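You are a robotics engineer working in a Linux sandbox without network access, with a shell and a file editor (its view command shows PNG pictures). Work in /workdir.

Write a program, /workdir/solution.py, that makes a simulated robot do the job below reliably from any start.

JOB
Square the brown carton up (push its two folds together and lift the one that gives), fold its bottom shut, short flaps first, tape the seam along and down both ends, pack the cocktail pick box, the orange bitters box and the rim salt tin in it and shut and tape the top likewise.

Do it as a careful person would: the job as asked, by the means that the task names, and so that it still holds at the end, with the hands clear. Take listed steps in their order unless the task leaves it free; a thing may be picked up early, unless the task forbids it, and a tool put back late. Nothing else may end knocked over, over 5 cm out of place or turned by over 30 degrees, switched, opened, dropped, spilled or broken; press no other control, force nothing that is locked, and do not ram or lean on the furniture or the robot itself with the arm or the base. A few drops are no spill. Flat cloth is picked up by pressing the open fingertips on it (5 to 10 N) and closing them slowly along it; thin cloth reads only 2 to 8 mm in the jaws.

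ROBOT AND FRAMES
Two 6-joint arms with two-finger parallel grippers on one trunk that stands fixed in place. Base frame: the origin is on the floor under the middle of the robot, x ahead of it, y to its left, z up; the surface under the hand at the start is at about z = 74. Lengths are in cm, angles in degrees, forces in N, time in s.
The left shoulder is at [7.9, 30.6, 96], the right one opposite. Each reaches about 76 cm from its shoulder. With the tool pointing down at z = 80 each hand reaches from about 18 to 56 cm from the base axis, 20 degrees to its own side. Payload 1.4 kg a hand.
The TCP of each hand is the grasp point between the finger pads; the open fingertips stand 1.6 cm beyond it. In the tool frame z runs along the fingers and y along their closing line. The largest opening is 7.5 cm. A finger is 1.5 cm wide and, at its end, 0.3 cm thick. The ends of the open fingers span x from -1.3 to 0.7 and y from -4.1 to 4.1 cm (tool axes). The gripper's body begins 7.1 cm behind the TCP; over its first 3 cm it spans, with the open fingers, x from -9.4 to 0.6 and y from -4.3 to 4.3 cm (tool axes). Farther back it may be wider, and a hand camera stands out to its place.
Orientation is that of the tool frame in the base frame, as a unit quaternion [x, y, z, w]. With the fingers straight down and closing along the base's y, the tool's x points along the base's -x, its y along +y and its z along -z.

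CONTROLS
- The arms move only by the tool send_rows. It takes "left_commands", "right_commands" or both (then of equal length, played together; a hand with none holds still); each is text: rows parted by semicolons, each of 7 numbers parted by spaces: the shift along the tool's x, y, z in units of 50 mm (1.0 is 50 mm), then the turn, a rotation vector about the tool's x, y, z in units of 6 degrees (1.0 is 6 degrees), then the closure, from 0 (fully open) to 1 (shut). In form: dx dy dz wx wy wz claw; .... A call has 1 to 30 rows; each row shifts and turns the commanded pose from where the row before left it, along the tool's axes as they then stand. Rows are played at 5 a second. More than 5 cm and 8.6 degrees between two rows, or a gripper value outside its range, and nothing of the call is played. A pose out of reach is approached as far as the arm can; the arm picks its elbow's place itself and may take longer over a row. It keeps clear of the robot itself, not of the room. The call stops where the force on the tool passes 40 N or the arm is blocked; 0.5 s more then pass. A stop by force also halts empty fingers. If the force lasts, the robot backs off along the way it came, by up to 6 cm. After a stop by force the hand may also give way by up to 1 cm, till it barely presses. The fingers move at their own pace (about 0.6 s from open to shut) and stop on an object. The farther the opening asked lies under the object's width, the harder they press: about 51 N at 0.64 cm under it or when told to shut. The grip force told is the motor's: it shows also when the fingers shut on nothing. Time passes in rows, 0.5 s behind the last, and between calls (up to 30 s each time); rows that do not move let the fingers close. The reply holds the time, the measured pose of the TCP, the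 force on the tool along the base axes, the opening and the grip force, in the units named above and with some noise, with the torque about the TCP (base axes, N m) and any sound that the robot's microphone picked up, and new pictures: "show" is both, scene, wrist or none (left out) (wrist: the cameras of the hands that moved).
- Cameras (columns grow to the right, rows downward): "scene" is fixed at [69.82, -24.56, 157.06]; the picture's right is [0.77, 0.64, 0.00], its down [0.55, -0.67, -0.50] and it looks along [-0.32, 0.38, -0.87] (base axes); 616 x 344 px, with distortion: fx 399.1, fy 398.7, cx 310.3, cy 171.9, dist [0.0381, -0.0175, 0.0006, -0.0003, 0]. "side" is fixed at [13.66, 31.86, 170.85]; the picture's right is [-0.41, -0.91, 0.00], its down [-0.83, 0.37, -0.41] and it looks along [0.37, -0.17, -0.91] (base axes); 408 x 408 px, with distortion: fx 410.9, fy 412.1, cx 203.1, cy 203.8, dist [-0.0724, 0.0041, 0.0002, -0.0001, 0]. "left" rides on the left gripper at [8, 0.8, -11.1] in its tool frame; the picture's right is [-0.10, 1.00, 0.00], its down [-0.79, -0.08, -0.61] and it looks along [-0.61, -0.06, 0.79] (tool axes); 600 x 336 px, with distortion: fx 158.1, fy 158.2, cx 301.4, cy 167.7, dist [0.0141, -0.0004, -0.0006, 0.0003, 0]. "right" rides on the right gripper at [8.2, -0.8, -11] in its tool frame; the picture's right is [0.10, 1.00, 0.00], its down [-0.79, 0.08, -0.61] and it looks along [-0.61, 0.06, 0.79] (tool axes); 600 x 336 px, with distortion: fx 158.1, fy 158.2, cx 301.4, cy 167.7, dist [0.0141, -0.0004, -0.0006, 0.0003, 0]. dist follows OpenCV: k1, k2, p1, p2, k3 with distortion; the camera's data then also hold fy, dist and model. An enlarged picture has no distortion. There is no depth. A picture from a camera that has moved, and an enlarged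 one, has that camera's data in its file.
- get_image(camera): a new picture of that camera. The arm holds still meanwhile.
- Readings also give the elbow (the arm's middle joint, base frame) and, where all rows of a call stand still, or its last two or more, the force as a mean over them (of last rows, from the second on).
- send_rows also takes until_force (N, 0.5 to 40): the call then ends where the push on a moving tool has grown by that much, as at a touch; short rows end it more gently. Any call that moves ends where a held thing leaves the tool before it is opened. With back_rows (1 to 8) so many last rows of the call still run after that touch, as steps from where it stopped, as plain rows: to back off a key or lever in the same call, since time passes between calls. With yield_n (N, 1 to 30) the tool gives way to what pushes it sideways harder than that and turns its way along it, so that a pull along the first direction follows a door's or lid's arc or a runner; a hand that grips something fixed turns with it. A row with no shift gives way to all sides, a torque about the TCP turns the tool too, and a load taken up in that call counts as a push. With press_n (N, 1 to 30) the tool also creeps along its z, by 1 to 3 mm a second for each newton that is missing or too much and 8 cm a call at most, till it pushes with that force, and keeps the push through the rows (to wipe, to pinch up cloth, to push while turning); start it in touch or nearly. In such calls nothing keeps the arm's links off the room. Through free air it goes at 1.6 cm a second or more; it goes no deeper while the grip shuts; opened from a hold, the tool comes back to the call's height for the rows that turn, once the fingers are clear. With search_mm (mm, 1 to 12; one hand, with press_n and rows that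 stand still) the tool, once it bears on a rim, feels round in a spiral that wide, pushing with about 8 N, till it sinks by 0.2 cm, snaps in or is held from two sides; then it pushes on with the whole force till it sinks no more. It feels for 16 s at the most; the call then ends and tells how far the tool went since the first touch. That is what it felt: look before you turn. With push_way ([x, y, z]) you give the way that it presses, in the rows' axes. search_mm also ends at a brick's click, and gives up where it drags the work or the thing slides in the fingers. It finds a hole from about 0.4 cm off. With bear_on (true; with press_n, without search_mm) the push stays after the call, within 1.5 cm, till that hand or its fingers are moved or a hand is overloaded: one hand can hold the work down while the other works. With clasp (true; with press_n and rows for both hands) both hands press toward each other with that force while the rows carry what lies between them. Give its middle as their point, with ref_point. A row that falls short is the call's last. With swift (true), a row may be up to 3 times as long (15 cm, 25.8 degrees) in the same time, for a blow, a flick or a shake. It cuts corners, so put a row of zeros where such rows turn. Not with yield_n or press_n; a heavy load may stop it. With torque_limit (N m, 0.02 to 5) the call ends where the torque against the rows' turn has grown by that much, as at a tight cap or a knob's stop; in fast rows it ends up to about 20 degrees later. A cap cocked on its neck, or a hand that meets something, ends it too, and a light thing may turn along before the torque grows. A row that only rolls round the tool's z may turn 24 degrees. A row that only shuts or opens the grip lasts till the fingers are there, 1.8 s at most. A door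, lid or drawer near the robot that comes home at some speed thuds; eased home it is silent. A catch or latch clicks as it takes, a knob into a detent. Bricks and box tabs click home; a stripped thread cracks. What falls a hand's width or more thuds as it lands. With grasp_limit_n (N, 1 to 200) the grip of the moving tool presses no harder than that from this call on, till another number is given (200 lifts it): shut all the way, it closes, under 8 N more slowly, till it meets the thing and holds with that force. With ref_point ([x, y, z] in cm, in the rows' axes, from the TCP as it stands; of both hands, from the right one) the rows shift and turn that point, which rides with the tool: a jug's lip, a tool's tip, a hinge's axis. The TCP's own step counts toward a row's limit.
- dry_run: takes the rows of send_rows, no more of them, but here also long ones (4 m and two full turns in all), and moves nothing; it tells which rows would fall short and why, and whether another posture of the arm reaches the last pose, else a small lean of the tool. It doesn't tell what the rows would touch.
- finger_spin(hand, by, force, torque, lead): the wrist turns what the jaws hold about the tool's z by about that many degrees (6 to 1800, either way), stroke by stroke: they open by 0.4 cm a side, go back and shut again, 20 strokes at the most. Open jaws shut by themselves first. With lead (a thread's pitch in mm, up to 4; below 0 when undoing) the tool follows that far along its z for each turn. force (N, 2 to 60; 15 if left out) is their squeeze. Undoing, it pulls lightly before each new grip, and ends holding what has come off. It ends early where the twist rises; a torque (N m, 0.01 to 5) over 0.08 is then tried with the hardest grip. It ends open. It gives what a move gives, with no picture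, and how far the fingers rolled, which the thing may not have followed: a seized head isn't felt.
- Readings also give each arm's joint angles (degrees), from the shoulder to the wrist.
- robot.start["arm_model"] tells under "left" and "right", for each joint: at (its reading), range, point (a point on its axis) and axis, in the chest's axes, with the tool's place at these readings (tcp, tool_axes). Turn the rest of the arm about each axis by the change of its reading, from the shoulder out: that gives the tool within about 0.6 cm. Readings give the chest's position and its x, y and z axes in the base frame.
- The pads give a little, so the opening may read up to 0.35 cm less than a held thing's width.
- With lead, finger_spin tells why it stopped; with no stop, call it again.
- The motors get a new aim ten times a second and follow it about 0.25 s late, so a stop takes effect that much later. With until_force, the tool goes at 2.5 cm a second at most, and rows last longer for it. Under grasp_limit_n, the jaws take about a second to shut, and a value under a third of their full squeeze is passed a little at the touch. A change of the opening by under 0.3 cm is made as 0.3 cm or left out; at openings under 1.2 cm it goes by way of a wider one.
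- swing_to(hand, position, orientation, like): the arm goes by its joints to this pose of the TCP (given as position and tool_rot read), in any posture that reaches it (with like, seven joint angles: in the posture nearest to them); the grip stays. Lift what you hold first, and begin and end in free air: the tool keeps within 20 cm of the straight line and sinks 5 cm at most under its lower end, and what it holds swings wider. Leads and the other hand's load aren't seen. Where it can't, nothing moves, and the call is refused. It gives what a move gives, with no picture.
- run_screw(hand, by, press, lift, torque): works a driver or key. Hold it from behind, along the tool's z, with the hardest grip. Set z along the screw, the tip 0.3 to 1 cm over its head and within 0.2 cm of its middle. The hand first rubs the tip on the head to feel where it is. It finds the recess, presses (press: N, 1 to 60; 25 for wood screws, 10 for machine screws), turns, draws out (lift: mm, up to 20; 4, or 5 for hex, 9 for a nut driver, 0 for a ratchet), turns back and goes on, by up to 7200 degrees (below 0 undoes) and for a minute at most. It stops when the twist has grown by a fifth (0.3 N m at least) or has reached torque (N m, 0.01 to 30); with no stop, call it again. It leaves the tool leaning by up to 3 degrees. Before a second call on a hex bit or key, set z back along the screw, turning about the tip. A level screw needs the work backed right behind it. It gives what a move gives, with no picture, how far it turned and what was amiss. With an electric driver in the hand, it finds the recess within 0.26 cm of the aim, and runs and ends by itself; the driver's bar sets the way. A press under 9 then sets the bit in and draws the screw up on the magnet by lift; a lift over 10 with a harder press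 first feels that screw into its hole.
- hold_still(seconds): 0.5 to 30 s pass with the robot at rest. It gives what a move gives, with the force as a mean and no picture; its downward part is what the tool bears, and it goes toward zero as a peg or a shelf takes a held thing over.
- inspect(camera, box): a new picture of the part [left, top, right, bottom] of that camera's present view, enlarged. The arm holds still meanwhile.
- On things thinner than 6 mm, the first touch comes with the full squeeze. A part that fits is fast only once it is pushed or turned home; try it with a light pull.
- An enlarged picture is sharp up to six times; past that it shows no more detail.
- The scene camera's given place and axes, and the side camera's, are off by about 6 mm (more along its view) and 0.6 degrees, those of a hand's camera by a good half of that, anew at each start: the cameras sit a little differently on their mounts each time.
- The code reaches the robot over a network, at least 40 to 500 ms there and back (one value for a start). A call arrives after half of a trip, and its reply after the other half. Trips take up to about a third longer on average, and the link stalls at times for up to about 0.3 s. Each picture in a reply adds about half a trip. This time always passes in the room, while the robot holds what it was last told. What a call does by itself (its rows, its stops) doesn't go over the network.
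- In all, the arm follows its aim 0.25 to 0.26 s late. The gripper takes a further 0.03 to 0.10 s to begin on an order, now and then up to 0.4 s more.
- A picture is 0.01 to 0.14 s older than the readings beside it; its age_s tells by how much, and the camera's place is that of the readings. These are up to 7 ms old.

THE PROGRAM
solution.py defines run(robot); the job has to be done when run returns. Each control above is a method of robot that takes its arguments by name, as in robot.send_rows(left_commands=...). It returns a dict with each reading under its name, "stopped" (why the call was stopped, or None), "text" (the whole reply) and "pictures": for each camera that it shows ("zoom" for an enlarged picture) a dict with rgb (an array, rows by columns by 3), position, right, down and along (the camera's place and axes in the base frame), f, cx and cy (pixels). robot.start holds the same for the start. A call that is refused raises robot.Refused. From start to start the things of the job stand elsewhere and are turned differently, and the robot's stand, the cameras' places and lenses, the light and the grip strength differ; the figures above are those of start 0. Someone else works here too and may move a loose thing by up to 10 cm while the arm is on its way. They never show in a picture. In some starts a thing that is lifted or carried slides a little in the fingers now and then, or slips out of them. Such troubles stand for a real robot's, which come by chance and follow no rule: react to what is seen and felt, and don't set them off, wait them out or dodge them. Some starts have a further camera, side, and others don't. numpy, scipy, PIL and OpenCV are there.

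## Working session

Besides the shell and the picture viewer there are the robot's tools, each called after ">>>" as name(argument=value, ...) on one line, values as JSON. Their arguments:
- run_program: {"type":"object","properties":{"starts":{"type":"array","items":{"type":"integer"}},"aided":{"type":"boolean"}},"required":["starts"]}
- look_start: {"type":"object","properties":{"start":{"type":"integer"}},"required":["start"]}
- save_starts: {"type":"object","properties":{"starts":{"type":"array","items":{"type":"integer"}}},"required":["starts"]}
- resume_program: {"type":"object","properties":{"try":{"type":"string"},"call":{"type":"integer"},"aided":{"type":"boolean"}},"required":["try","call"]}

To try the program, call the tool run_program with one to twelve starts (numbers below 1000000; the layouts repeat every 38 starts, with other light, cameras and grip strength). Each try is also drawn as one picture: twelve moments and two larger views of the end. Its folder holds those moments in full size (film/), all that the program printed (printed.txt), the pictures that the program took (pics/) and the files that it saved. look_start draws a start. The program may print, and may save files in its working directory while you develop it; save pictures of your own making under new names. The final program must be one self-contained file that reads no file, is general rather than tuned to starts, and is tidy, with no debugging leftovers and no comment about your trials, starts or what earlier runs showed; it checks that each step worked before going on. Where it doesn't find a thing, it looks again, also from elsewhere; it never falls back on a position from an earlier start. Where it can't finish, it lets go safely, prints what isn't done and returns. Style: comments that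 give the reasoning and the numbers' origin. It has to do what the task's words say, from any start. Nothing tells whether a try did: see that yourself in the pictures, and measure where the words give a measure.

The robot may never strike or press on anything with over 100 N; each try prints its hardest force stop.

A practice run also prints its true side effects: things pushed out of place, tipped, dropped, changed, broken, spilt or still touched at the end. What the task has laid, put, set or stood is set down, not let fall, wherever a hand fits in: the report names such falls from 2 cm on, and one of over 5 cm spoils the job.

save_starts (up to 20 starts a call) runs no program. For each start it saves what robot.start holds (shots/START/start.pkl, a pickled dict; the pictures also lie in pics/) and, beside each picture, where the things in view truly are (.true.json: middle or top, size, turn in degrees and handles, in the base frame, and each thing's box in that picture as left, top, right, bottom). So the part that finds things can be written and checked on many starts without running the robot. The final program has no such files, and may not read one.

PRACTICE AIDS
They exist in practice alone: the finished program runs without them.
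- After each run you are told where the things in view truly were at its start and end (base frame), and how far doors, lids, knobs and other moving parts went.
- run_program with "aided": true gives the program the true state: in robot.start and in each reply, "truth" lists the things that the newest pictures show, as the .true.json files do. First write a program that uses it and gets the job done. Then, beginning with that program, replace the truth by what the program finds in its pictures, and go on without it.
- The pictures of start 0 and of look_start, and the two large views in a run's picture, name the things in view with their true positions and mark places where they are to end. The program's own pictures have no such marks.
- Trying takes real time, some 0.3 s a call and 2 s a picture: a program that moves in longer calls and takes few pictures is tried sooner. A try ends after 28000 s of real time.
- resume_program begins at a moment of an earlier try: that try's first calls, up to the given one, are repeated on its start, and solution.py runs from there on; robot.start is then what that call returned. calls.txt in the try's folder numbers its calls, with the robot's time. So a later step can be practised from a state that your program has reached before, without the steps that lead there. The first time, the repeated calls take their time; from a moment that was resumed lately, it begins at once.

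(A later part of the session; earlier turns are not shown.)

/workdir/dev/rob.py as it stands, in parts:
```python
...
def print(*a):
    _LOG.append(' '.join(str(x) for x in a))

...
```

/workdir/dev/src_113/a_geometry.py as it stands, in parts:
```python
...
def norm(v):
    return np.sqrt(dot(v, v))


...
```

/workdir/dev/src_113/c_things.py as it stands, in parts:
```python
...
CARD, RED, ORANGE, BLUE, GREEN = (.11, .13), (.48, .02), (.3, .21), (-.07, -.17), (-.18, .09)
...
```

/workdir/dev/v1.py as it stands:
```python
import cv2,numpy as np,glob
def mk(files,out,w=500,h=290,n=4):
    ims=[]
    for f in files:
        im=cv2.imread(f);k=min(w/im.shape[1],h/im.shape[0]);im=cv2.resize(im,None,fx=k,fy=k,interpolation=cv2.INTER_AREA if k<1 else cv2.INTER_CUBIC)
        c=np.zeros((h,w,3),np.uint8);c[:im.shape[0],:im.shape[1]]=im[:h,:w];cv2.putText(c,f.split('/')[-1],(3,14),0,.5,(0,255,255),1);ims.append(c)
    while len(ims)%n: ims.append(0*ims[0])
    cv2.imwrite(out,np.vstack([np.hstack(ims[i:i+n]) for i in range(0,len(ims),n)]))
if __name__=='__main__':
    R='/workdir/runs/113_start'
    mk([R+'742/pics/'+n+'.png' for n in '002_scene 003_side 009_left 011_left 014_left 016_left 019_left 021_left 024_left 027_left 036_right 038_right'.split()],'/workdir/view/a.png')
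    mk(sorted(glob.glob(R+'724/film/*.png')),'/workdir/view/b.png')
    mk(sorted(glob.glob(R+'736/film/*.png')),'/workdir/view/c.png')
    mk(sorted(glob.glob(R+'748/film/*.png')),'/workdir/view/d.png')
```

```bash
cd /workdir; cat src/j_square.py src/c_things.py
```

```text
# ---------------------------------------------------------------- squaring up
# These strokes are laid out on the table under the carton's lower long wall, with y along the
# flat carton. Its left fold lies on the table; the right one stands 0.6 cm off it, and gives.

RIGHT_CREASE = vec(0, -10.5, THICK)
BLUNT, STOP = 48, 135  # from which opening on a fold is too blunt to wedge in open jaws, and how far the carton opens
FEELING, SETTING, RELEASE = 1, 7, 4  # the step that feels the table, the steps that set the tips in the folds, and those of letting go
TIP_CORNERS = np.array([(x, y, 0) for x in (-.6, .6) for y in (-.3, .3)])  # of the two shut fingertips, each 0.3 cm thick
SIDE = {LEFT: 1, RIGHT: -1}
# Where the flaps' edges pass as the carton opens.
SWEEP = np.concatenate([edge_points(carton_model(opening)[4:])[::2] - ahead_of_middle(opening) for opening in (20, 35, 60, 90)])
LEADING = {hand: TIP + (.6, -.3 * SIDE[hand], 0) for hand in HANDS}


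def in_the_fold(hand, y, z, yaw, pitch, lean, roll=0):
    """The tool with a corner of its tip in the middle of a fold."""
    side = SIDE[hand]
    return shift(0, y, z) @ ry(pitch) @ rz(side * yaw) @ rx(-side * lean) @ DOWN @ rz(-side * roll) @ pose(-LEADING[hand])


def folds_at(opening):
    """Where the folds are, as (y, z). Past square, the carton rocks up on its right crease."""
    left = RIGHT_CREASE + at(rx(max(opening - 90, 0)), 21 * EY)
    right = RIGHT_CREASE + at(rx(-min(opening, 90)), -15 * EY)
    return left[1:], right[1:]


def pointed_turns(hand):
    """The turns in which one corner of the tip leads, and the others leave room for the groove of the fold as it turns."""
    turns = np.array(choices(range(-30, 61, 15), range(-75, 31, 15), (28, 36, 45, 55), range(-30, 61, 15)))
    _, y, z = at(in_the_fold(hand, 0, 0, *turns), TIP + TIP_CORNERS).T
    behind, ridges = SIDE[hand] * y, at(in_the_fold(hand, 0, 0, *turns), RIDGES)
    pointed = (np.sort(behind, 0)[1] > .15) & (angle(SIDE[hand] * ridges[..., 1], ridges[..., 2]).min(1) > 16)
    return turns[:, pointed & (z.min(0) > -.4) & ((z + {LEFT: 1.2, RIGHT: .7}[hand] * behind).min(0) > -.01)]


def forked_turns():
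    """The turns in which the right hand's open fingers are one above the other, the upper one a little ahead."""
    turns = np.array(choices((-15, 10, 30, 50), range(-45, 16, 15), (48, 58, 68), (-25, 0, 25, 50)))
    x, y, z = in_the_fold(RIGHT, 0, 0, *turns)[:, :3, 1].T
    return turns[:, (np.abs(x) < .45) & (np.abs(angle(y, z) - 28) < 12)]


def stages(start):
    return [opening for opening in (10, 20, 35, 50, 70, 90, 105, 120, STOP) if opening > start + 3]


@functools.cache
def squeeze(hand, start, higher):
    """Push on the folds, lift the right one, and follow the folds as they near each other.

    The flat walls are only 0.3 cm out of line, so it gives only to a hard push just between its two
    layers. The right tip is set so much higher than its fold should be. Once that has given, it is lifted ahead
    of its arc, so that the carton hangs between the tips and both push straight into their grooves.
    Heights up to 0 count from touching the table. A blunt right fold is taken by the open jaws.
    The creases spring back by a third, so the carton is pressed to its stop.
    """
    forked, openings = start >= BLUNT, SETTING * [start] + stages(start) + [120, 105, 90, 90]
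    lefts, rights = np.array([folds_at(opening) for opening in openings]).transpose(1, 0, 2)
    # The carton is a toggle: it takes a hard push while it is flat, and little once it is open.
    pushes = np.interp(openings, (10, 20, 35, 120, STOP), (np.interp(start, (3, 8), (24, 13)), 10, 6, 5, 10))
    pushes[:SETTING - 1], pushes[-RELEASE:] = (0, 0, 0, 0, 0, 1), 0
    lefts[-1], rights[-1] = (13.5, 3), (-14, 17.5)
    lefts[:SETTING] = [(11.7, 3), (11.7, -1.1), (11.7, .9), (11.1, .9)] + 3 * [(11, 0)]
    if forked:
        rights += [(np.interp(opening, (50, 70, 90), (1.8, .9, .3)), -.6) for opening in openings]
        rights[:5] += np.outer((5, 5, 5, 3, 1.5), (-cos(start / 2), sin(start / 2)))
    else:
        rights[:, 1] += np.interp(openings, (start + 8, start + 18, 70, 90), (0, 1, 1.2, 0))
        rights[:SETTING] = [(-26.7, 3), (-26.7, -1.1)] + [rights[0] + (y, higher) for y in (-1.2, -.8, -.5, 1, .5)]
    turns = forked_turns() if forked and hand == RIGHT else pointed_turns(hand)
    floor = -at(in_the_fold(hand, 0, 0, *turns), TIP + TIP_CORNERS)[..., 2].min(1)
    table, tools, scenes, forces = pose(ahead_of_middle(start)) @ inv(LYING), [], [], []
    for opening, push, *tips in zip(openings, pushes, lefts, rights):
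        mine, other = tips[::SIDE[hand]]
        z = mine[1] + floor if mine[1] <= 0 else np.maximum(mine[1], floor + .15)  # a tip that is pushed along the table jams
        tools.append(table @ in_the_fold(hand, mine[0], z, *turns))
        rocked = pose(RIGHT_CREASE) @ rx(max(opening - 90, 0)) @ pose(-RIGHT_CREASE)
        scenes.append(moved(table @ rocked @ LYING @ pose(-ahead_of_middle(opening)), carton_model(opening)))
        bearing = .2 * (mine[1] <= 0) * EZ  # on the table, lest the tip ride up
        forces.append(push * (vec(0, *unit(other - mine)) - bearing) @ LYING[:3, :3])
    return Stroke(table_of(tools), scenes, 2.6 * (forked and hand == RIGHT), forces, LEADING[hand], 4 + 2 * forked,
                  turns[1] / 300 - turns[3] / 300 - np.abs(turns[2] - 45) / 100)


def feel_table(bench, plans):
    """Correct the plans by the height at which their fingertips seem to be when they touch the table."""
    probes = aloft = [copy.copy(plan) for plan in plans]
    for rise in [1.7] + 7 * [-.21]:
        for probe in aloft:
            probe.frames = shift(0, 0, rise) @ probe.frames
        if aloft:
            bench.play(probes, [FEELING], speed=4)
        aloft = [probe for probe in aloft if bench.rig.force(probe.hand)[2] < 7]  # the joints' friction shows as up to 4 N
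    for plan in plans:
        error = lowest(bench.rig.tool(plan.hand), TIP + TIP_CORNERS) + bench.rig.force(plan.hand)[2] / 200 - TABLE  # the links give
        note('felt', plan.hand, error, bench.rig.reply[plan.hand + '_ft_force'])
        if abs(error) > .9:
            raise Blocked("a fingertip does not meet the table where it should")
        plan.frames = shift(0, 0, error) @ plan.frames


@functools.cache
def drag(hand, opening):
    """The pads at the fingers' ends press the carton flat, and take it along."""
    turn, clear = any_way([13]), 3.5 + 15 * sin(opening)
    way, x, y = choices(range(len(turn)), (-9, -4, 0, 4, 9), (6, 13))
    heights = np.array([clear] + 8 * [.9] + [clear])
    return Stroke(table_of([inv(LYING) @ tips_at(x, SIDE[hand] * y, z, turn[way.astype(int)]) for z in heights]),
                  len(heights) * [carton_model(2)], forces=np.outer(-7 * (heights < 2), LYING[2, :3]), liking=(y - np.abs(x)) / 60)


def gape(bench):
    """The carton's opening, for planning. It comes pressed flat to 2 degrees."""
    return 2 if bench.folds["opening"] < 4 else min(bench.folds["opening"], 90)


def squeezing(bench, frame, higher=0.):
    room = gaps(at(opened(bench, frame, 90), SWEEP), bench.solids(CARTON) + bench.walls + TRUNK).min()
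    if room < 0:
        return -1, ()
    merit, plans = both_plans(bench, [squeeze(hand, gape(bench), higher) for hand in HANDS], frame)
    return min(merit, .3 + room / 1.5), plans


def dragging(bench, start, goal):
    way = between(start, goal, 7)
    if carton_room(bench, way).min() < min(.9, carton_room(bench, start), carton_room(bench, goal)) - .1:
        return -1, ()
    return both_plans(bench, [drag(hand, gape(bench)) for hand in HANDS], np.concatenate([[start, start], way, [goal]]))


def nudging(bench, model, goal):
    """The plans in which both hands press on the gift board beside the goods, and slide it to the goal."""
    t, turn, heights = bench.poses[GIFT_BOARD], any_way([15]), vec(6, *8 * [.35], 6)
    way, x, y = choices(range(len(turn)), (-6.5, 0, 6.5), (4.5, 12.5))
    y, turn = y * np.sign(t[1, 1]), turn[way.astype(int)]
    strokes = [Stroke(table_of([tips_at(x, SIDE[hand] * y, BOARD / 2 + z, turn) for z in heights]), len(heights) * [model],
                      forces=np.outer(heights < 1, -9 * EZ), liking=np.abs(y) / 30) for hand in HANDS]
    return both_plans(bench, strokes, np.concatenate([[t, t], between(t, goal, 5), 3 * [goal]]), GIFTS)[1]


def nudge_gift_board(bench):
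    """Shift the board by 3 to 4 cm away from the carton, and turn it across the table. Up to 5 cm counts as in its place.

    If one hand slips, the board goes farther than meant. So each pass takes it only half of the way that is left.
    """
    home = bench.homes[GIFT_BOARD] = bench.poses[GIFT_BOARD]
    model = [part for name in GIFTS for part in moved(inv(home) @ bench.poses[name], MODELS[name])]
    along = bench.off_table[0][1][:3, 1]
    x, y, _ = 4 * along * np.sign(along @ (place(home) - place(bench.poses[CARTON])))
    goal = slid(home, (x, y, np.clip(wrap(2 * (angle(y, x) - heading(home))) / 2, -16, 16)))
    for _ in range(6):
        t = bench.poses[GIFT_BOARD]
        if norm(place(t) - place(home)) > 3.1 or not (plans := nudging(bench, model, between(t, goal, 2)[0])):
            return
        bench.ready(*plans)
        with bench.attempt(plans):
            bench.play(plans, STEPS[:2], speed=4)
            bench.follow(plans, STEPS[2:-2])
            bench.play(plans, STEPS[-2:])
        bench.draw_back()
        found, _ = find(model, pictures(bench), place(goal), 5, heading(between(t, goal, 4)), bench.solids(*GIFTS))
        note('board', place(found) - place(home), heading(found) - heading(home), terr(GIFT_BOARD, found))
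        bench.poses.update({name: found @ inv(t) @ bench.poses[name] for name in GIFTS})


def slide_clear(bench):
    """Slide the carton to where both hands can get at its folds, if they cannot here."""
    for _ in range(4):
        frame = bench.poses[CARTON]
        if (merit := squeezing(bench, frame)[0]) > FAIR:
            return
        judges = [lambda goal: squeezing(bench, goal)[0], lambda goal: dragging(bench, frame, goal)[0] + .2]
        goal, better = best_spot(bench, judges, np.arange(-50, 51, 10), .85, .2)
        note('slide', merit, better, place(frame), goal is not None and (place(goal), wrap(heading(goal, 1) - heading(frame, 1))))
        if max(merit, better) < .75 and GIFT_BOARD not in bench.homes:
            nudge_gift_board(bench)
            continue
        if goal is None or better < merit + .15:
            return
        plans = begin(bench, lambda start: dragging(bench, start, goal), "slide it")
        with bench.attempt(plans):
            bench.play(plans, STEPS[:2], speed=4)
            bench.follow(plans, STEPS[2:-1])
            bench.play(plans, STEPS[-2:])
        set_carton(bench, plans[0].frames[-1])
        look(bench, skew=bench.folds["opening"] / 2, alternatives=[dict(frame=frame)])


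def has_opened(bench, opening):
    """Tell whether the carton is seen to be about that far open between the tips."""
    def model(x):
        return moved(opened(bench, bench.poses[CARTON], opening + x[6]) @ nudge(x), carton_model(opening + x[6]))

    x, share, _ = fit(model, (1, 2, 2, 5, 4, 4, 8), pictures(bench), bench.solids(CARTON), (2.5, 1.5, .8, .4, .3))
    note('opened', opening, share, x, ctruth())
    return share > .4 and norm(x[3:] - (0, 0, 0, 5)) < 10  # the tips press it 5 degrees beyond their aim


def open_out(bench, higher, seconds):
    """One try at squeezing the lying carton open. If it rises as one plate or a tip slips off, it is lowered again."""
    halts = [(step, opening) for step, opening in enumerate(stages(gape(bench)), SETTING) if opening in (35, 70, STOP)]
    plans = begin(bench, lambda frame: squeezing(bench, frame, higher), "square it up", skew=.01)
    with bench.attempt(plans):
        feel_table(bench, [plan for plan in plans if not plan.stroke.widths.any()])
        for (done, _), (step, opening) in itertools.pairwise([(FEELING, 0)] + halts):
            bench.play(plans, STEPS[done + 1:step + 1], speed=4.5)
            if opening < STOP and not has_opened(bench, opening):
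                bench.play(plans, [*range(step, FEELING, -1), 0], speed=4)
                break
        else:
            bench.rig.robot.hold_still(seconds=seconds)  # the creases set with time
            note(ctruth())
            bench.play(plans, STEPS[-RELEASE:], speed=7)
    look(bench, skew=10, alternatives=shears(bench))


def square_up(bench):
    seconds = 3
    for higher in (.15, .3, 0, .15, -.15):  # steps of half a card's thickness
        if bench.folds["opening"] < 50 or not squeezing(bench, bench.poses[CARTON])[1]:  # sliding presses it flat again
            slide_clear(bench)
        open_out(bench, higher, seconds)
        if bench.folds["opening"] > 80:
            return
        if bench.folds["opening"] > 65:
            seconds = min(3 * seconds, 30)
    raise Trouble("the carton does not open")


# ---------------------------------------------------------------- the things
# A model is a list of (shape, pose). Colours are chromaticities as View computes them.

CARD, RED, ORANGE, BLUE, GREEN = (.11, .13), (.48, .02), (.3, .21), (-.07, -.17), (-.18, .09)


class Shape:
    """A box, or with round_=True an upright cylinder, given by its half sizes."""

    def __init__(self, half, colour=None, round_=False):
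        self.half, self.colour, self.round = vec(*half), colour, round_
        if colour is None:
            return
        if round_:
            a = np.arange(0, 360, 15)
            ring = np.stack([cos(a), sin(a), 0 * a], 1) * self.half
        else:
            ring = np.array([(1, 1, 0), (-1, 1, 0), (-1, -1, 0), (1, -1, 0)]) * self.half
        ahead, up = np.roll(ring, -1, 0), EZ * self.half
        sides = unit(np.cross(ahead - ring, EZ))
        samples = []
        for i, (a, b, side) in enumerate(zip(ring, ahead, sides)):
            for start, end, face in ((a + up, b + up, EZ), (a - up, b - up, -EZ),
                                     (a - up, a + up, sides[i - 1])):
                count = round(norm(end - start) / .75)
                samples += [(start + (end - start) * (k + .5) / count, unit(end - start), side, face)
                            for k in range(count)]
        # Points along the edges, the edge's direction there, and the normals of its two faces.
        self.points, self.ways, self.face_a, self.face_b = np.array(samples).transpose(1, 0, 2)

    def distance(self, p):
        """How far outside it the points are, which are given as three rows."""
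        d = np.abs(p) - np.float32(self.half[:, None])
        if self.round:
            d = np.stack([np.sqrt(p[0] ** 2 + p[1] ** 2) - float(self.half[0]), d[2]])
        return np.sqrt((np.maximum(d, 0) ** 2).sum(0)) + np.minimum(d.max(0), 0)

    def hit(self, eye, rays):
        """How far along each ray it is entered (inf if missed)."""
        with np.errstate(divide="ignore", invalid="ignore"):
            a, b = (-self.half - eye) / rays, (self.half - eye) / rays
            enter, leave = np.minimum(a, b), np.maximum(a, b)
            if self.round:
                square = dot(rays[:, :2], rays[:, :2])
                middle = -(rays[:, :2] @ eye[:2]) / square
                chord = np.sqrt(middle ** 2 - (eye[:2] @ eye[:2] - self.half[0] ** 2) / square)
                enter[:, 0], leave[:, 0] = middle - chord, middle + chord
            enter, leave = enter.max(1), leave.min(1)
            return np.where((enter < leave) & (enter > 0), enter, np.inf)


def moved(t, model):
    return [(shape, t @ local) for shape, local in model]


def gaps(points, model):
    """How far each point is from the model. Beyond 11 cm that does not matter."""
    rows = np.ascontiguousarray(points.reshape(-1, 3).T, np.float32)
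    nearest = np.full(rows.shape[1], 99, np.float32)
    for begun in range(0, len(nearest), 8000):
        some, part = rows[:, begun:begun + 8000], nearest[begun:begun + 8000]
        middle, half = (some.max(1) + some.min(1)) / 2, np.ptp(some, 1) / 2
        for shape, t in model:
            t = np.float32(t)
            if (np.abs((middle - place(t)) @ t[:3, :3]) - half @ np.abs(t[:3, :3]) - shape.half).max() < 11:
                np.minimum(part, shape.distance(t[:3, :3].T @ (some - t[:3, 3:])), out=part)
    return nearest.reshape(points.shape[:-1])


# The carton: 21 x 15 inside, card 0.35 thick. Its frame lies in its middle when it is square,
# x across, y along its length and z toward the end that is being shut. The four walls are
# numbered counter-clockwise from the one at -x, so that the even ones are the long ones.
THICK, FLAP = .35, 7.66
HINGE = (5.05, 4.66, 5.05, 4.66)  # the short flaps hinge a card's thickness lower, so as to lie under the long ones
WALLS = [Shape((THICK / 2, w, h), CARD) for w, h in zip((10.5, 7.5) * 2, HINGE)]
FLAPS = [Shape((THICK / 2, w, FLAP / 2), CARD) for w in (10.25, 7.2) * 2]
OPEN, SHUT = (0, 0, 0, 0), (90, 90, 90, 90)


def ahead_of_middle(opening):
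    """How far wall 0 is shifted along the carton when that is not square."""
    return 7.5 * cos(opening) * EY


def corners(opening):
    """The inner corners, when the fold between walls 0 and 3 has opened by that angle."""
    a, b, across = vec(-7.5, 10.5, 0), vec(-7.5, -10.5, 0), 15 * vec(sin(opening), -cos(opening), 0)
    return np.array([a, b, b + across, a + across]) + ahead_of_middle(opening)


def wall_frame(i, opening=90):
    """In the middle of wall i, with x pointing into the carton."""
    ends = corners(opening)
    along = ends[(i + 1) % 4] - ends[i]
    return pose(ends[i] + along / 2) @ rz(angle(along[0], -along[1])) @ shift(-THICK / 2, 0, 0)


def carton_model(opening=90, upper=OPEN, lower=OPEN):
    """Four walls, four upper flaps, four lower flaps."""
    walls = [wall_frame(i, opening) for i in range(4)]
    model = list(zip(WALLS, walls))
    for sign, folds in ((1, upper), (-1, lower)):
        model += [(FLAPS[i], walls[i] @ pose(sign * HINGE[i] * EZ) @ ry(sign * folds[i]) @ pose(sign * FLAP / 2 * EZ))
                  for i in range(4)]
    return model


LYING = shift(0, 0, 7.5 + THICK) @ ry(-90)  # from the table under wall 0 to the carton's frame

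# The tape gun as it lies on its side: x toward its nose, y toward the side of its blade.
ROLLER, ROLLER_RADIUS, HANDLE_Y = vec(14.05, -5.2, 0), 1.2, -1.7
HUB = shift(3.3, .75, 2.45)  # the middle of the red disc on the roll's upper side
GUN = [(Shape((6, 1.05, 1.4), RED), shift(-9.3, HANDLE_Y, 0)), (Shape((3.7, 3.7, .05), RED, True), HUB),
       (Shape((5.5, 5.5, 2.6), round_=True), shift(3.3, .75, -.25)),
       (Shape((ROLLER_RADIUS, ROLLER_RADIUS, 2.7), round_=True), pose(ROLLER)),
       (Shape((4, 1.9, 2.7)), shift(9.7, -2.1, 0) @ rz(-35))]
CARTON, TAPE_GUN, GUN_BOARD, GIFT_BOARD, LEAFLET = "carton", "tape gun", "tape gun board", "gift board", "leaflet"
PICKS, BITTERS, SALT = GOODS = ("cocktail pick box", "orange bitters box", "rim salt tin")
GIFTS, BOARD = (GIFT_BOARD, *GOODS), .9  # what moves with the gift board, and a board's thickness
MODELS = {
    TAPE_GUN: GUN,
    GUN_BOARD: [(Shape((17, 8, BOARD / 2), CARD), pose())],
    GIFT_BOARD: [(Shape((8, 14, BOARD / 2), CARD), pose())],
    LEAFLET: [(Shape((.5, 22, 14.1)), shift(9.65 + 4.4 * side, 0, 13.2) @ ry(-20 * side)) for side in (-1, 1)],
    PICKS: [(Shape((6, 2.25, 1.1), BLUE), pose())],
    BITTERS: [(Shape((5.5, 2, 2), ORANGE), pose())],
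    SALT: [(Shape((2.9, 2.9, .5), round_=True), shift(0, 0, 1.35)), (Shape((2.72, 2.72, 1.35), GREEN, True), shift(0, 0, -.55)),
           (Shape((2.35, 2.35, .05), GREEN, True), shift(0, 0, 1.85))],
}
BALLS = {
    TAPE_GUN: np.array([(3.3 + 3 * cos(a), .75 + 3 * sin(a), -.2, 2.9) for a in range(0, 360, 45)]
                       + beads((-14, HANDLE_Y, 0, 1.7), (-4, HANDLE_Y, 0, 1.7), 4) + [(9.5, -2, 0, 2.7), (13, -4.3, 0, 2.5)]),
    PICKS: np.array([(x, y, 0, 1.3) for x in np.linspace(-4.8, 4.8, 5) for y in (-1.1, 1.1)]),
    BITTERS: np.array(beads((-3.6, 0, 0, 2.2), (3.6, 0, 0, 2.2), 4)),
    SALT: np.array([(cos(a), sin(a), 0, 2) for a in range(0, 360, 90)]),
}
WIDTHS = {TAPE_GUN: 2.2, PICKS: 4.5, BITTERS: 4, SALT: 5.5}  # between the jaws
RESTS = {TAPE_GUN: 2.9, PICKS: 1.1, BITTERS: 2, SALT: 1.9}  # height of a thing's middle over its base
PERIODS = {TAPE_GUN: 360, PICKS: 180, BITTERS: 180, SALT: 20}  # after this turn it is as before
TURNS = {TAPE_GUN: range(0, 360, 10), PICKS: range(0, 180, 12), BITTERS: range(0, 180, 12), SALT: [0]}  # tried in a search
# The beam that carries the arms and the mast on it.
TRUNK = [(Shape((12, 43, 3)), shift(4, 0, 82.4)), (Shape((6, 6, 45), round_=True), shift(-4.5, 0, 130))]
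SHOULDER = {hand: [(Shape((5.3, 5.3, 9), round_=True), pose(MOUNT[hand] - EZ))] for hand in HANDS}
TABLE_TOP = [(Shape((150, 150, 10)), shift(0, 0, TABLE - 10))]
CEILING = [(Shape((150, 150, 10)), shift(0, 0, 150))]  # lamps hang above 140 cm
FLAT = moved(LYING, carton_model(2))


def beyond(direction, distance):
    """All that lies farther than the distance in that direction, as a part of a model."""
    return Shape((50, 200, 100)), rz(direction) @ shift(distance + 50, 0, 100)
```

```bash
cd /workdir/dev; cat > t120.py <<'E'
from lib import *
import glob
def stat(f):
    rgb=cv2.imread(f)[...,::-1].astype(np.float32);soft=cv2.GaussianBlur(rgb,(0,0),.8)+6;c=-1.5*np.diff(soft)/soft.sum(-1,keepdims=True)
    body=np.median(c[240:330,260:380].reshape(-1,2),0)
    top=c[:170].reshape(-1,2);m=norm(top-CARD)<.07
    return np.r_[body,np.median(top[m],0),np.median(rgb[:170].reshape(-1,3)[m],0)]
np.set_printoptions(precision=3)
for d in sorted(glob.glob('/workdir/runs/113_*')):
    for h in ('left','right'):
        F=sorted(glob.glob(d+f'/pics/*_{h}.png'))[2:8]
        print(d[-3:],h,np.median([stat(f) for f in F],0))
E
python3 t120.py; ls /workdir/runs/113_start748/pics | grep png | tr '\n' ' '; cat /workdir/runs/113_start742/pics/009_left.json | head -c 1200; cat /workdir/src/f_rig.py; python3 - <<'E'
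from v1 import *
R='/workdir/runs/113_start748/pics/'
F=sorted(glob.glob(R+'*.png'));mk(F[8:72:2],'/workdir/view/a.png',330,186,6)
E
```

```text
724 left [ -0.003  -0.004   0.097   0.128 175.    146.    107.5  ]
724 right [  0.      0.012   0.104   0.14  178.    147.5   105.   ]
727 left [  0.018   0.031   0.118   0.151 206.    166.5   114.5  ]
727 right [  0.033   0.008   0.134   0.149 213.5   168.5   117.5  ]
730 left [  0.001  -0.006   0.099   0.118 211.    176.    132.   ]
730 right [  0.002  -0.009   0.098   0.118 195.5   163.    124.   ]
733 left [  0.008  -0.009   0.11    0.13  206.    168.    123.5  ]
733 right [  0.012   0.005   0.114   0.136 184.    149.5   107.5  ]
736 left [  0.021   0.004   0.12    0.119 167.5   135.    100.   ]
736 right [ -0.01   -0.024   0.083   0.114 186.    159.5   123.   ]
739 left [ -0.016  -0.009   0.088   0.129 163.    139.    102.5  ]
739 right [ -0.009  -0.017   0.095   0.135 150.    126.     90.5  ]
742 left [  0.079   0.034   0.144   0.107 178.5   139.    106.5  ]
742 right [  0.052   0.026   0.161   0.152 200.    150.    102.   ]
745 left [  0.031   0.009   0.138   0.14  226.    176.5   124.5  ]
745 right [  0.017   0.006   0.134   0.145 150.    116.5    80.   ]
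748 left [  0.003  -0.026   0.101   0.105 202.    167.5   130.5  ]
748 right [  0.007  -0.016   0.113   0.12  157.    127.     94.5  ]
751 left [  0.009  -0.006   0.114   0.131 197.    160.    117.   ]
751 right [ -0.006  -0.006   0.097   0.127 177.5   148.5   110.5  ]
754 left [  0.004  -0.003   0.115   0.14  176.5   144.    103.5  ]
754 right [  0.013   0.004   0.119   0.145 141.5   114.     79.5  ]
757 left [  0.036   0.017   0.138   0.133 136.    106.     75.5  ]
757 right [  0.009  -0.03    0.114   0.113 132.5   106.5    80.5  ]
000_left.png 000_right.png 000_scene.png 000_side.png 002_scene.png 003_side.png 004_left.png 005_right.png 009_left.png 011_left.png 014_left.png 016_left.png 019_left.png 022_left.png 025_left.png 027_left.png 030_left.png 032_left.png 036_right.png 039_right.png 041_right.png 044_right.png 047_right.png 049_right.png 054_right.png 056_right.png 059_right.png 062_right.png 067_left.png 070_left.png 072_left.png 076_right.png 080_scene.png 081_side.png 082_left.png 083_right.png 086_left.png 089_left.png 091_left.png 094_left.png 096_left.png 099_left.png 101_left.png 103_left.png 106_left.png 108_left.png 112_right.png 114_right.png 117_right.png 119_right.png 121_right.png 125_right.png 127_right.png 129_right.png 132_right.png 134_right.png 138_left.png 141_left.png 144_left.png 147_right.png 150_right.png 152_right.png 159_scene.png 160_side.png 161_left.png 162_right.png 175_scene.png 176_side.png 177_left.png 178_right.png 184_scene.png 185_side.png 186_left.png 187_right.png 193_scene.png 194_side.png 195_left.png 196_right.png 200_scene.png 201_side.png 202_left.png 203_right.png 207_scene.png 208_side.png 209_left.png 210_right.png 213_scene.png 214_side.png 215_left.png 216_right.png {"position": [18.3, 33.26, 113.46], "right": [0.6655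, 0.6621, 0.3445], "down": [0.1139, -0.5463, 0.8299], "along": [0.7377, -0.5131, -0.4389], "f": 158.1, "cx": 301.4, "cy": 167.7, "fy": 158.2, "dist": [0.0141, -0.0004, -0.0006, 0.0003, 0], "model": "radial", "age_s": 0.04}

# ---------------------------------------------------------------- the robot

class Blocked(Trouble):
    """A move was cut short."""


class Rig:
    """The robot, commanded by true postures and by the forces that its hands are to exert."""

    def __init__(self, robot):
        self.robot, self.reply, self.heard = robot, robot.start, ""
        self.arms = {hand: Arm(hand, FAULTS) for hand in HANDS}
        self.seats = {camera: np.zeros(6) for camera in ("scene", "side") if camera in robot.start["pictures"]}
        self.width = {hand: WIDE for hand in HANDS}
        self.command, self.aim, self.borne = {}, {}, {hand: [] for hand in HANDS}
        self.take_up()
        self.doubtful = set()

    def read(self, hand):
        """The motors' angles."""
        turn = Rotation.from_quat(self.reply[hand + "_tool_rot"]).as_matrix()
        facing = self.reply[hand + "_joint angles"][0] * (-1 if hand == LEFT else 1)  # the left arm is read as a mirror image
        return Arm(hand).joints(pose(self.reply[hand + "_position"], turn), facing)

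    def posture(self, hand):
        return self.read(hand) + self.arms[hand].misreading(self.read(hand))

    def tool(self, hand):
        return self.arms[hand].tool(self.posture(hand))

    def opening(self, hand):
        return self.reply[hand + "_width"]

    def force(self, hand):
        return vec(*self.reply[hand + "_ft_force"])

    def take_up(self, hands=HANDS):
        """After a stop, the robot's commanded pose is where the hand is."""
        for hand in hands:
            self.command[hand], self.aim[hand] = self.read(hand), self.posture(hand)

    def mend_command(self, hand):
        """A hand that rests off its aim in free air shows that a stop has left its command elsewhere."""
        miss = inv(self.arms[hand].tool(self.aim[hand])) @ self.tool(hand)
        if norm(place(miss)) < .4 and norm(rotvec(miss)) < 3:
            self.doubtful.discard(hand)
        if hand in self.doubtful:
            note('mend', hand, place(miss), rotvec(miss))
            self.command[hand] = self.command[hand] + self.posture(hand) - self.aim[hand]
            self.move({hand: [self.aim[hand]]})

    def recalibrate(self, faults, seats):
        self.arms, self.seats = {hand: Arm(hand, faults[hand]) for hand in HANDS}, seats
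        self.aim = {hand: self.posture(hand) for hand in HANDS}

    def view(self, camera, reply=None):
        picture = (reply or self.robot.get_image(camera=camera))["pictures"][camera]
        stance = {hand: (self.read(hand), self.opening(hand)) for hand in HANDS}
        return View(camera, picture, stance).settle(self.arms, self.seats)

    def move(self, paths, speed=8., loads=None, widths=None, rest=1, **options):
        """Take the hands through their postures in step, at up to speed cm/s, then rest for some rows.

        loads gives a hand's (point on the tool, force) pairs, and widths its opening; forces and
        openings may differ from posture to posture. The soft joints are led by what they will give.
        """
        orders = {}
        for hand, q in paths.items():
            arm, q = self.arms[hand], np.array(q)
            torques = arm.torques(q, [(6, *load) for load in (loads or {}).get(hand, []) + self.borne[hand]])
            motors = np.clip(q - arm.misreading(q) + torques * (SOFTNESS + arm.flex), LOW + 1, HIGH - 1)
            order = np.column_stack([motors, np.zeros(len(q)) + (widths or {}).get(hand, self.width[hand])])
            orders[hand] = np.vstack([order] + rest * [order[-1]])
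        self.drive(orders, speed, options)
        self.aim.update({hand: np.array(q[-1]) for hand, q in paths.items()})

    def drive(self, orders, speed, options):
        """Play tables of the motors' angles and the jaws' opening."""
        orders = paced({hand: np.vstack([[*self.command[hand], self.width[hand]], order]) for hand, order in orders.items()}, speed)
        for hand, order in orders.items():
            self.command[hand], self.width[hand] = order[-1, :6], order[-1, 6]
        for done in range(0, max(map(len, orders.values())) - 1, 30):
            text = {hand + "_commands": ";".join(" ".join(f"{v:.6f}" for v in row) for row in rows_of(hand, order[done:done + 31]))
                    for hand, order in orders.items()}
            if reason := self.send(**text, **options):
                self.take_up(orders)
                if "left the tool" in reason and not any(self.borne[hand] for hand in orders if f"{hand} hand" in reason):
                    # Card that merely slides between the fingers counts as lost, too.
                    done += int(re.search(r"\d+|$", reason)[0] or 1)
                    self.drive({hand: order[done:] for hand, order in orders.items()}, speed, options)
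                    return
                self.doubtful.update(orders)
                raise Blocked(reason)

    def send(self, **arguments):
        """Returns why the call was cut short, if it was."""
        try:
            self.reply = self.robot.send_rows(**arguments)
        except self.robot.Refused as refusal:
            return str(refusal)
        self.heard += str(self.reply.get("heard", ""))
        return " ".join(str(value) for key, value in self.reply.items() if value and (key == "stopped" or "out of reach" in key))


def rows_of(hand, order):
    tools = Arm(hand).tool(order[:, :6])
    steps = inv(tools[:-1]) @ tools[1:]
    return np.column_stack([place(steps) / 5, rotvec(steps) / 6, np.clip(1 - order[1:, 6] / WIDE, 0, 1)])


def paced(orders, speed):
    """The orders, cut into rows of a fifth of a second at that speed, none longer than the robot allows (5 cm, 8.6 degrees)."""
    effort = 0
    for hand, order in orders.items():
        # A degree at the shoulder moves the hand by about 0.6 cm, one at the wrist by about 0.3 cm.
        swing = norm(np.diff(order, axis=0) * (.6, .6, .45, .35, .35, .3, 0))
        effort = np.maximum(effort, np.maximum(swing, 5 * norm(rows_of(hand, order)[:, :3])))
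    counts = np.ceil(effort * 5 / speed + 1e-6)
    times = np.concatenate([[0]] + [k + np.arange(1, n + 1) / n for k, n in enumerate(counts)])
    while True:
        cut = {hand: np.column_stack([np.interp(times, range(len(order)), column) for column in order.T]) for hand, order in orders.items()}
        rows = np.array([rows_of(*item) for item in cut.items()])
        long = np.flatnonzero(((norm(rows[..., :3]) > .98) | (norm(rows[..., 3:6]) > 1.4)).any(0))
        if not len(long):
            return cut
        times = np.insert(times, long + 1, (times[long] + times[long + 1]) / 2)
```

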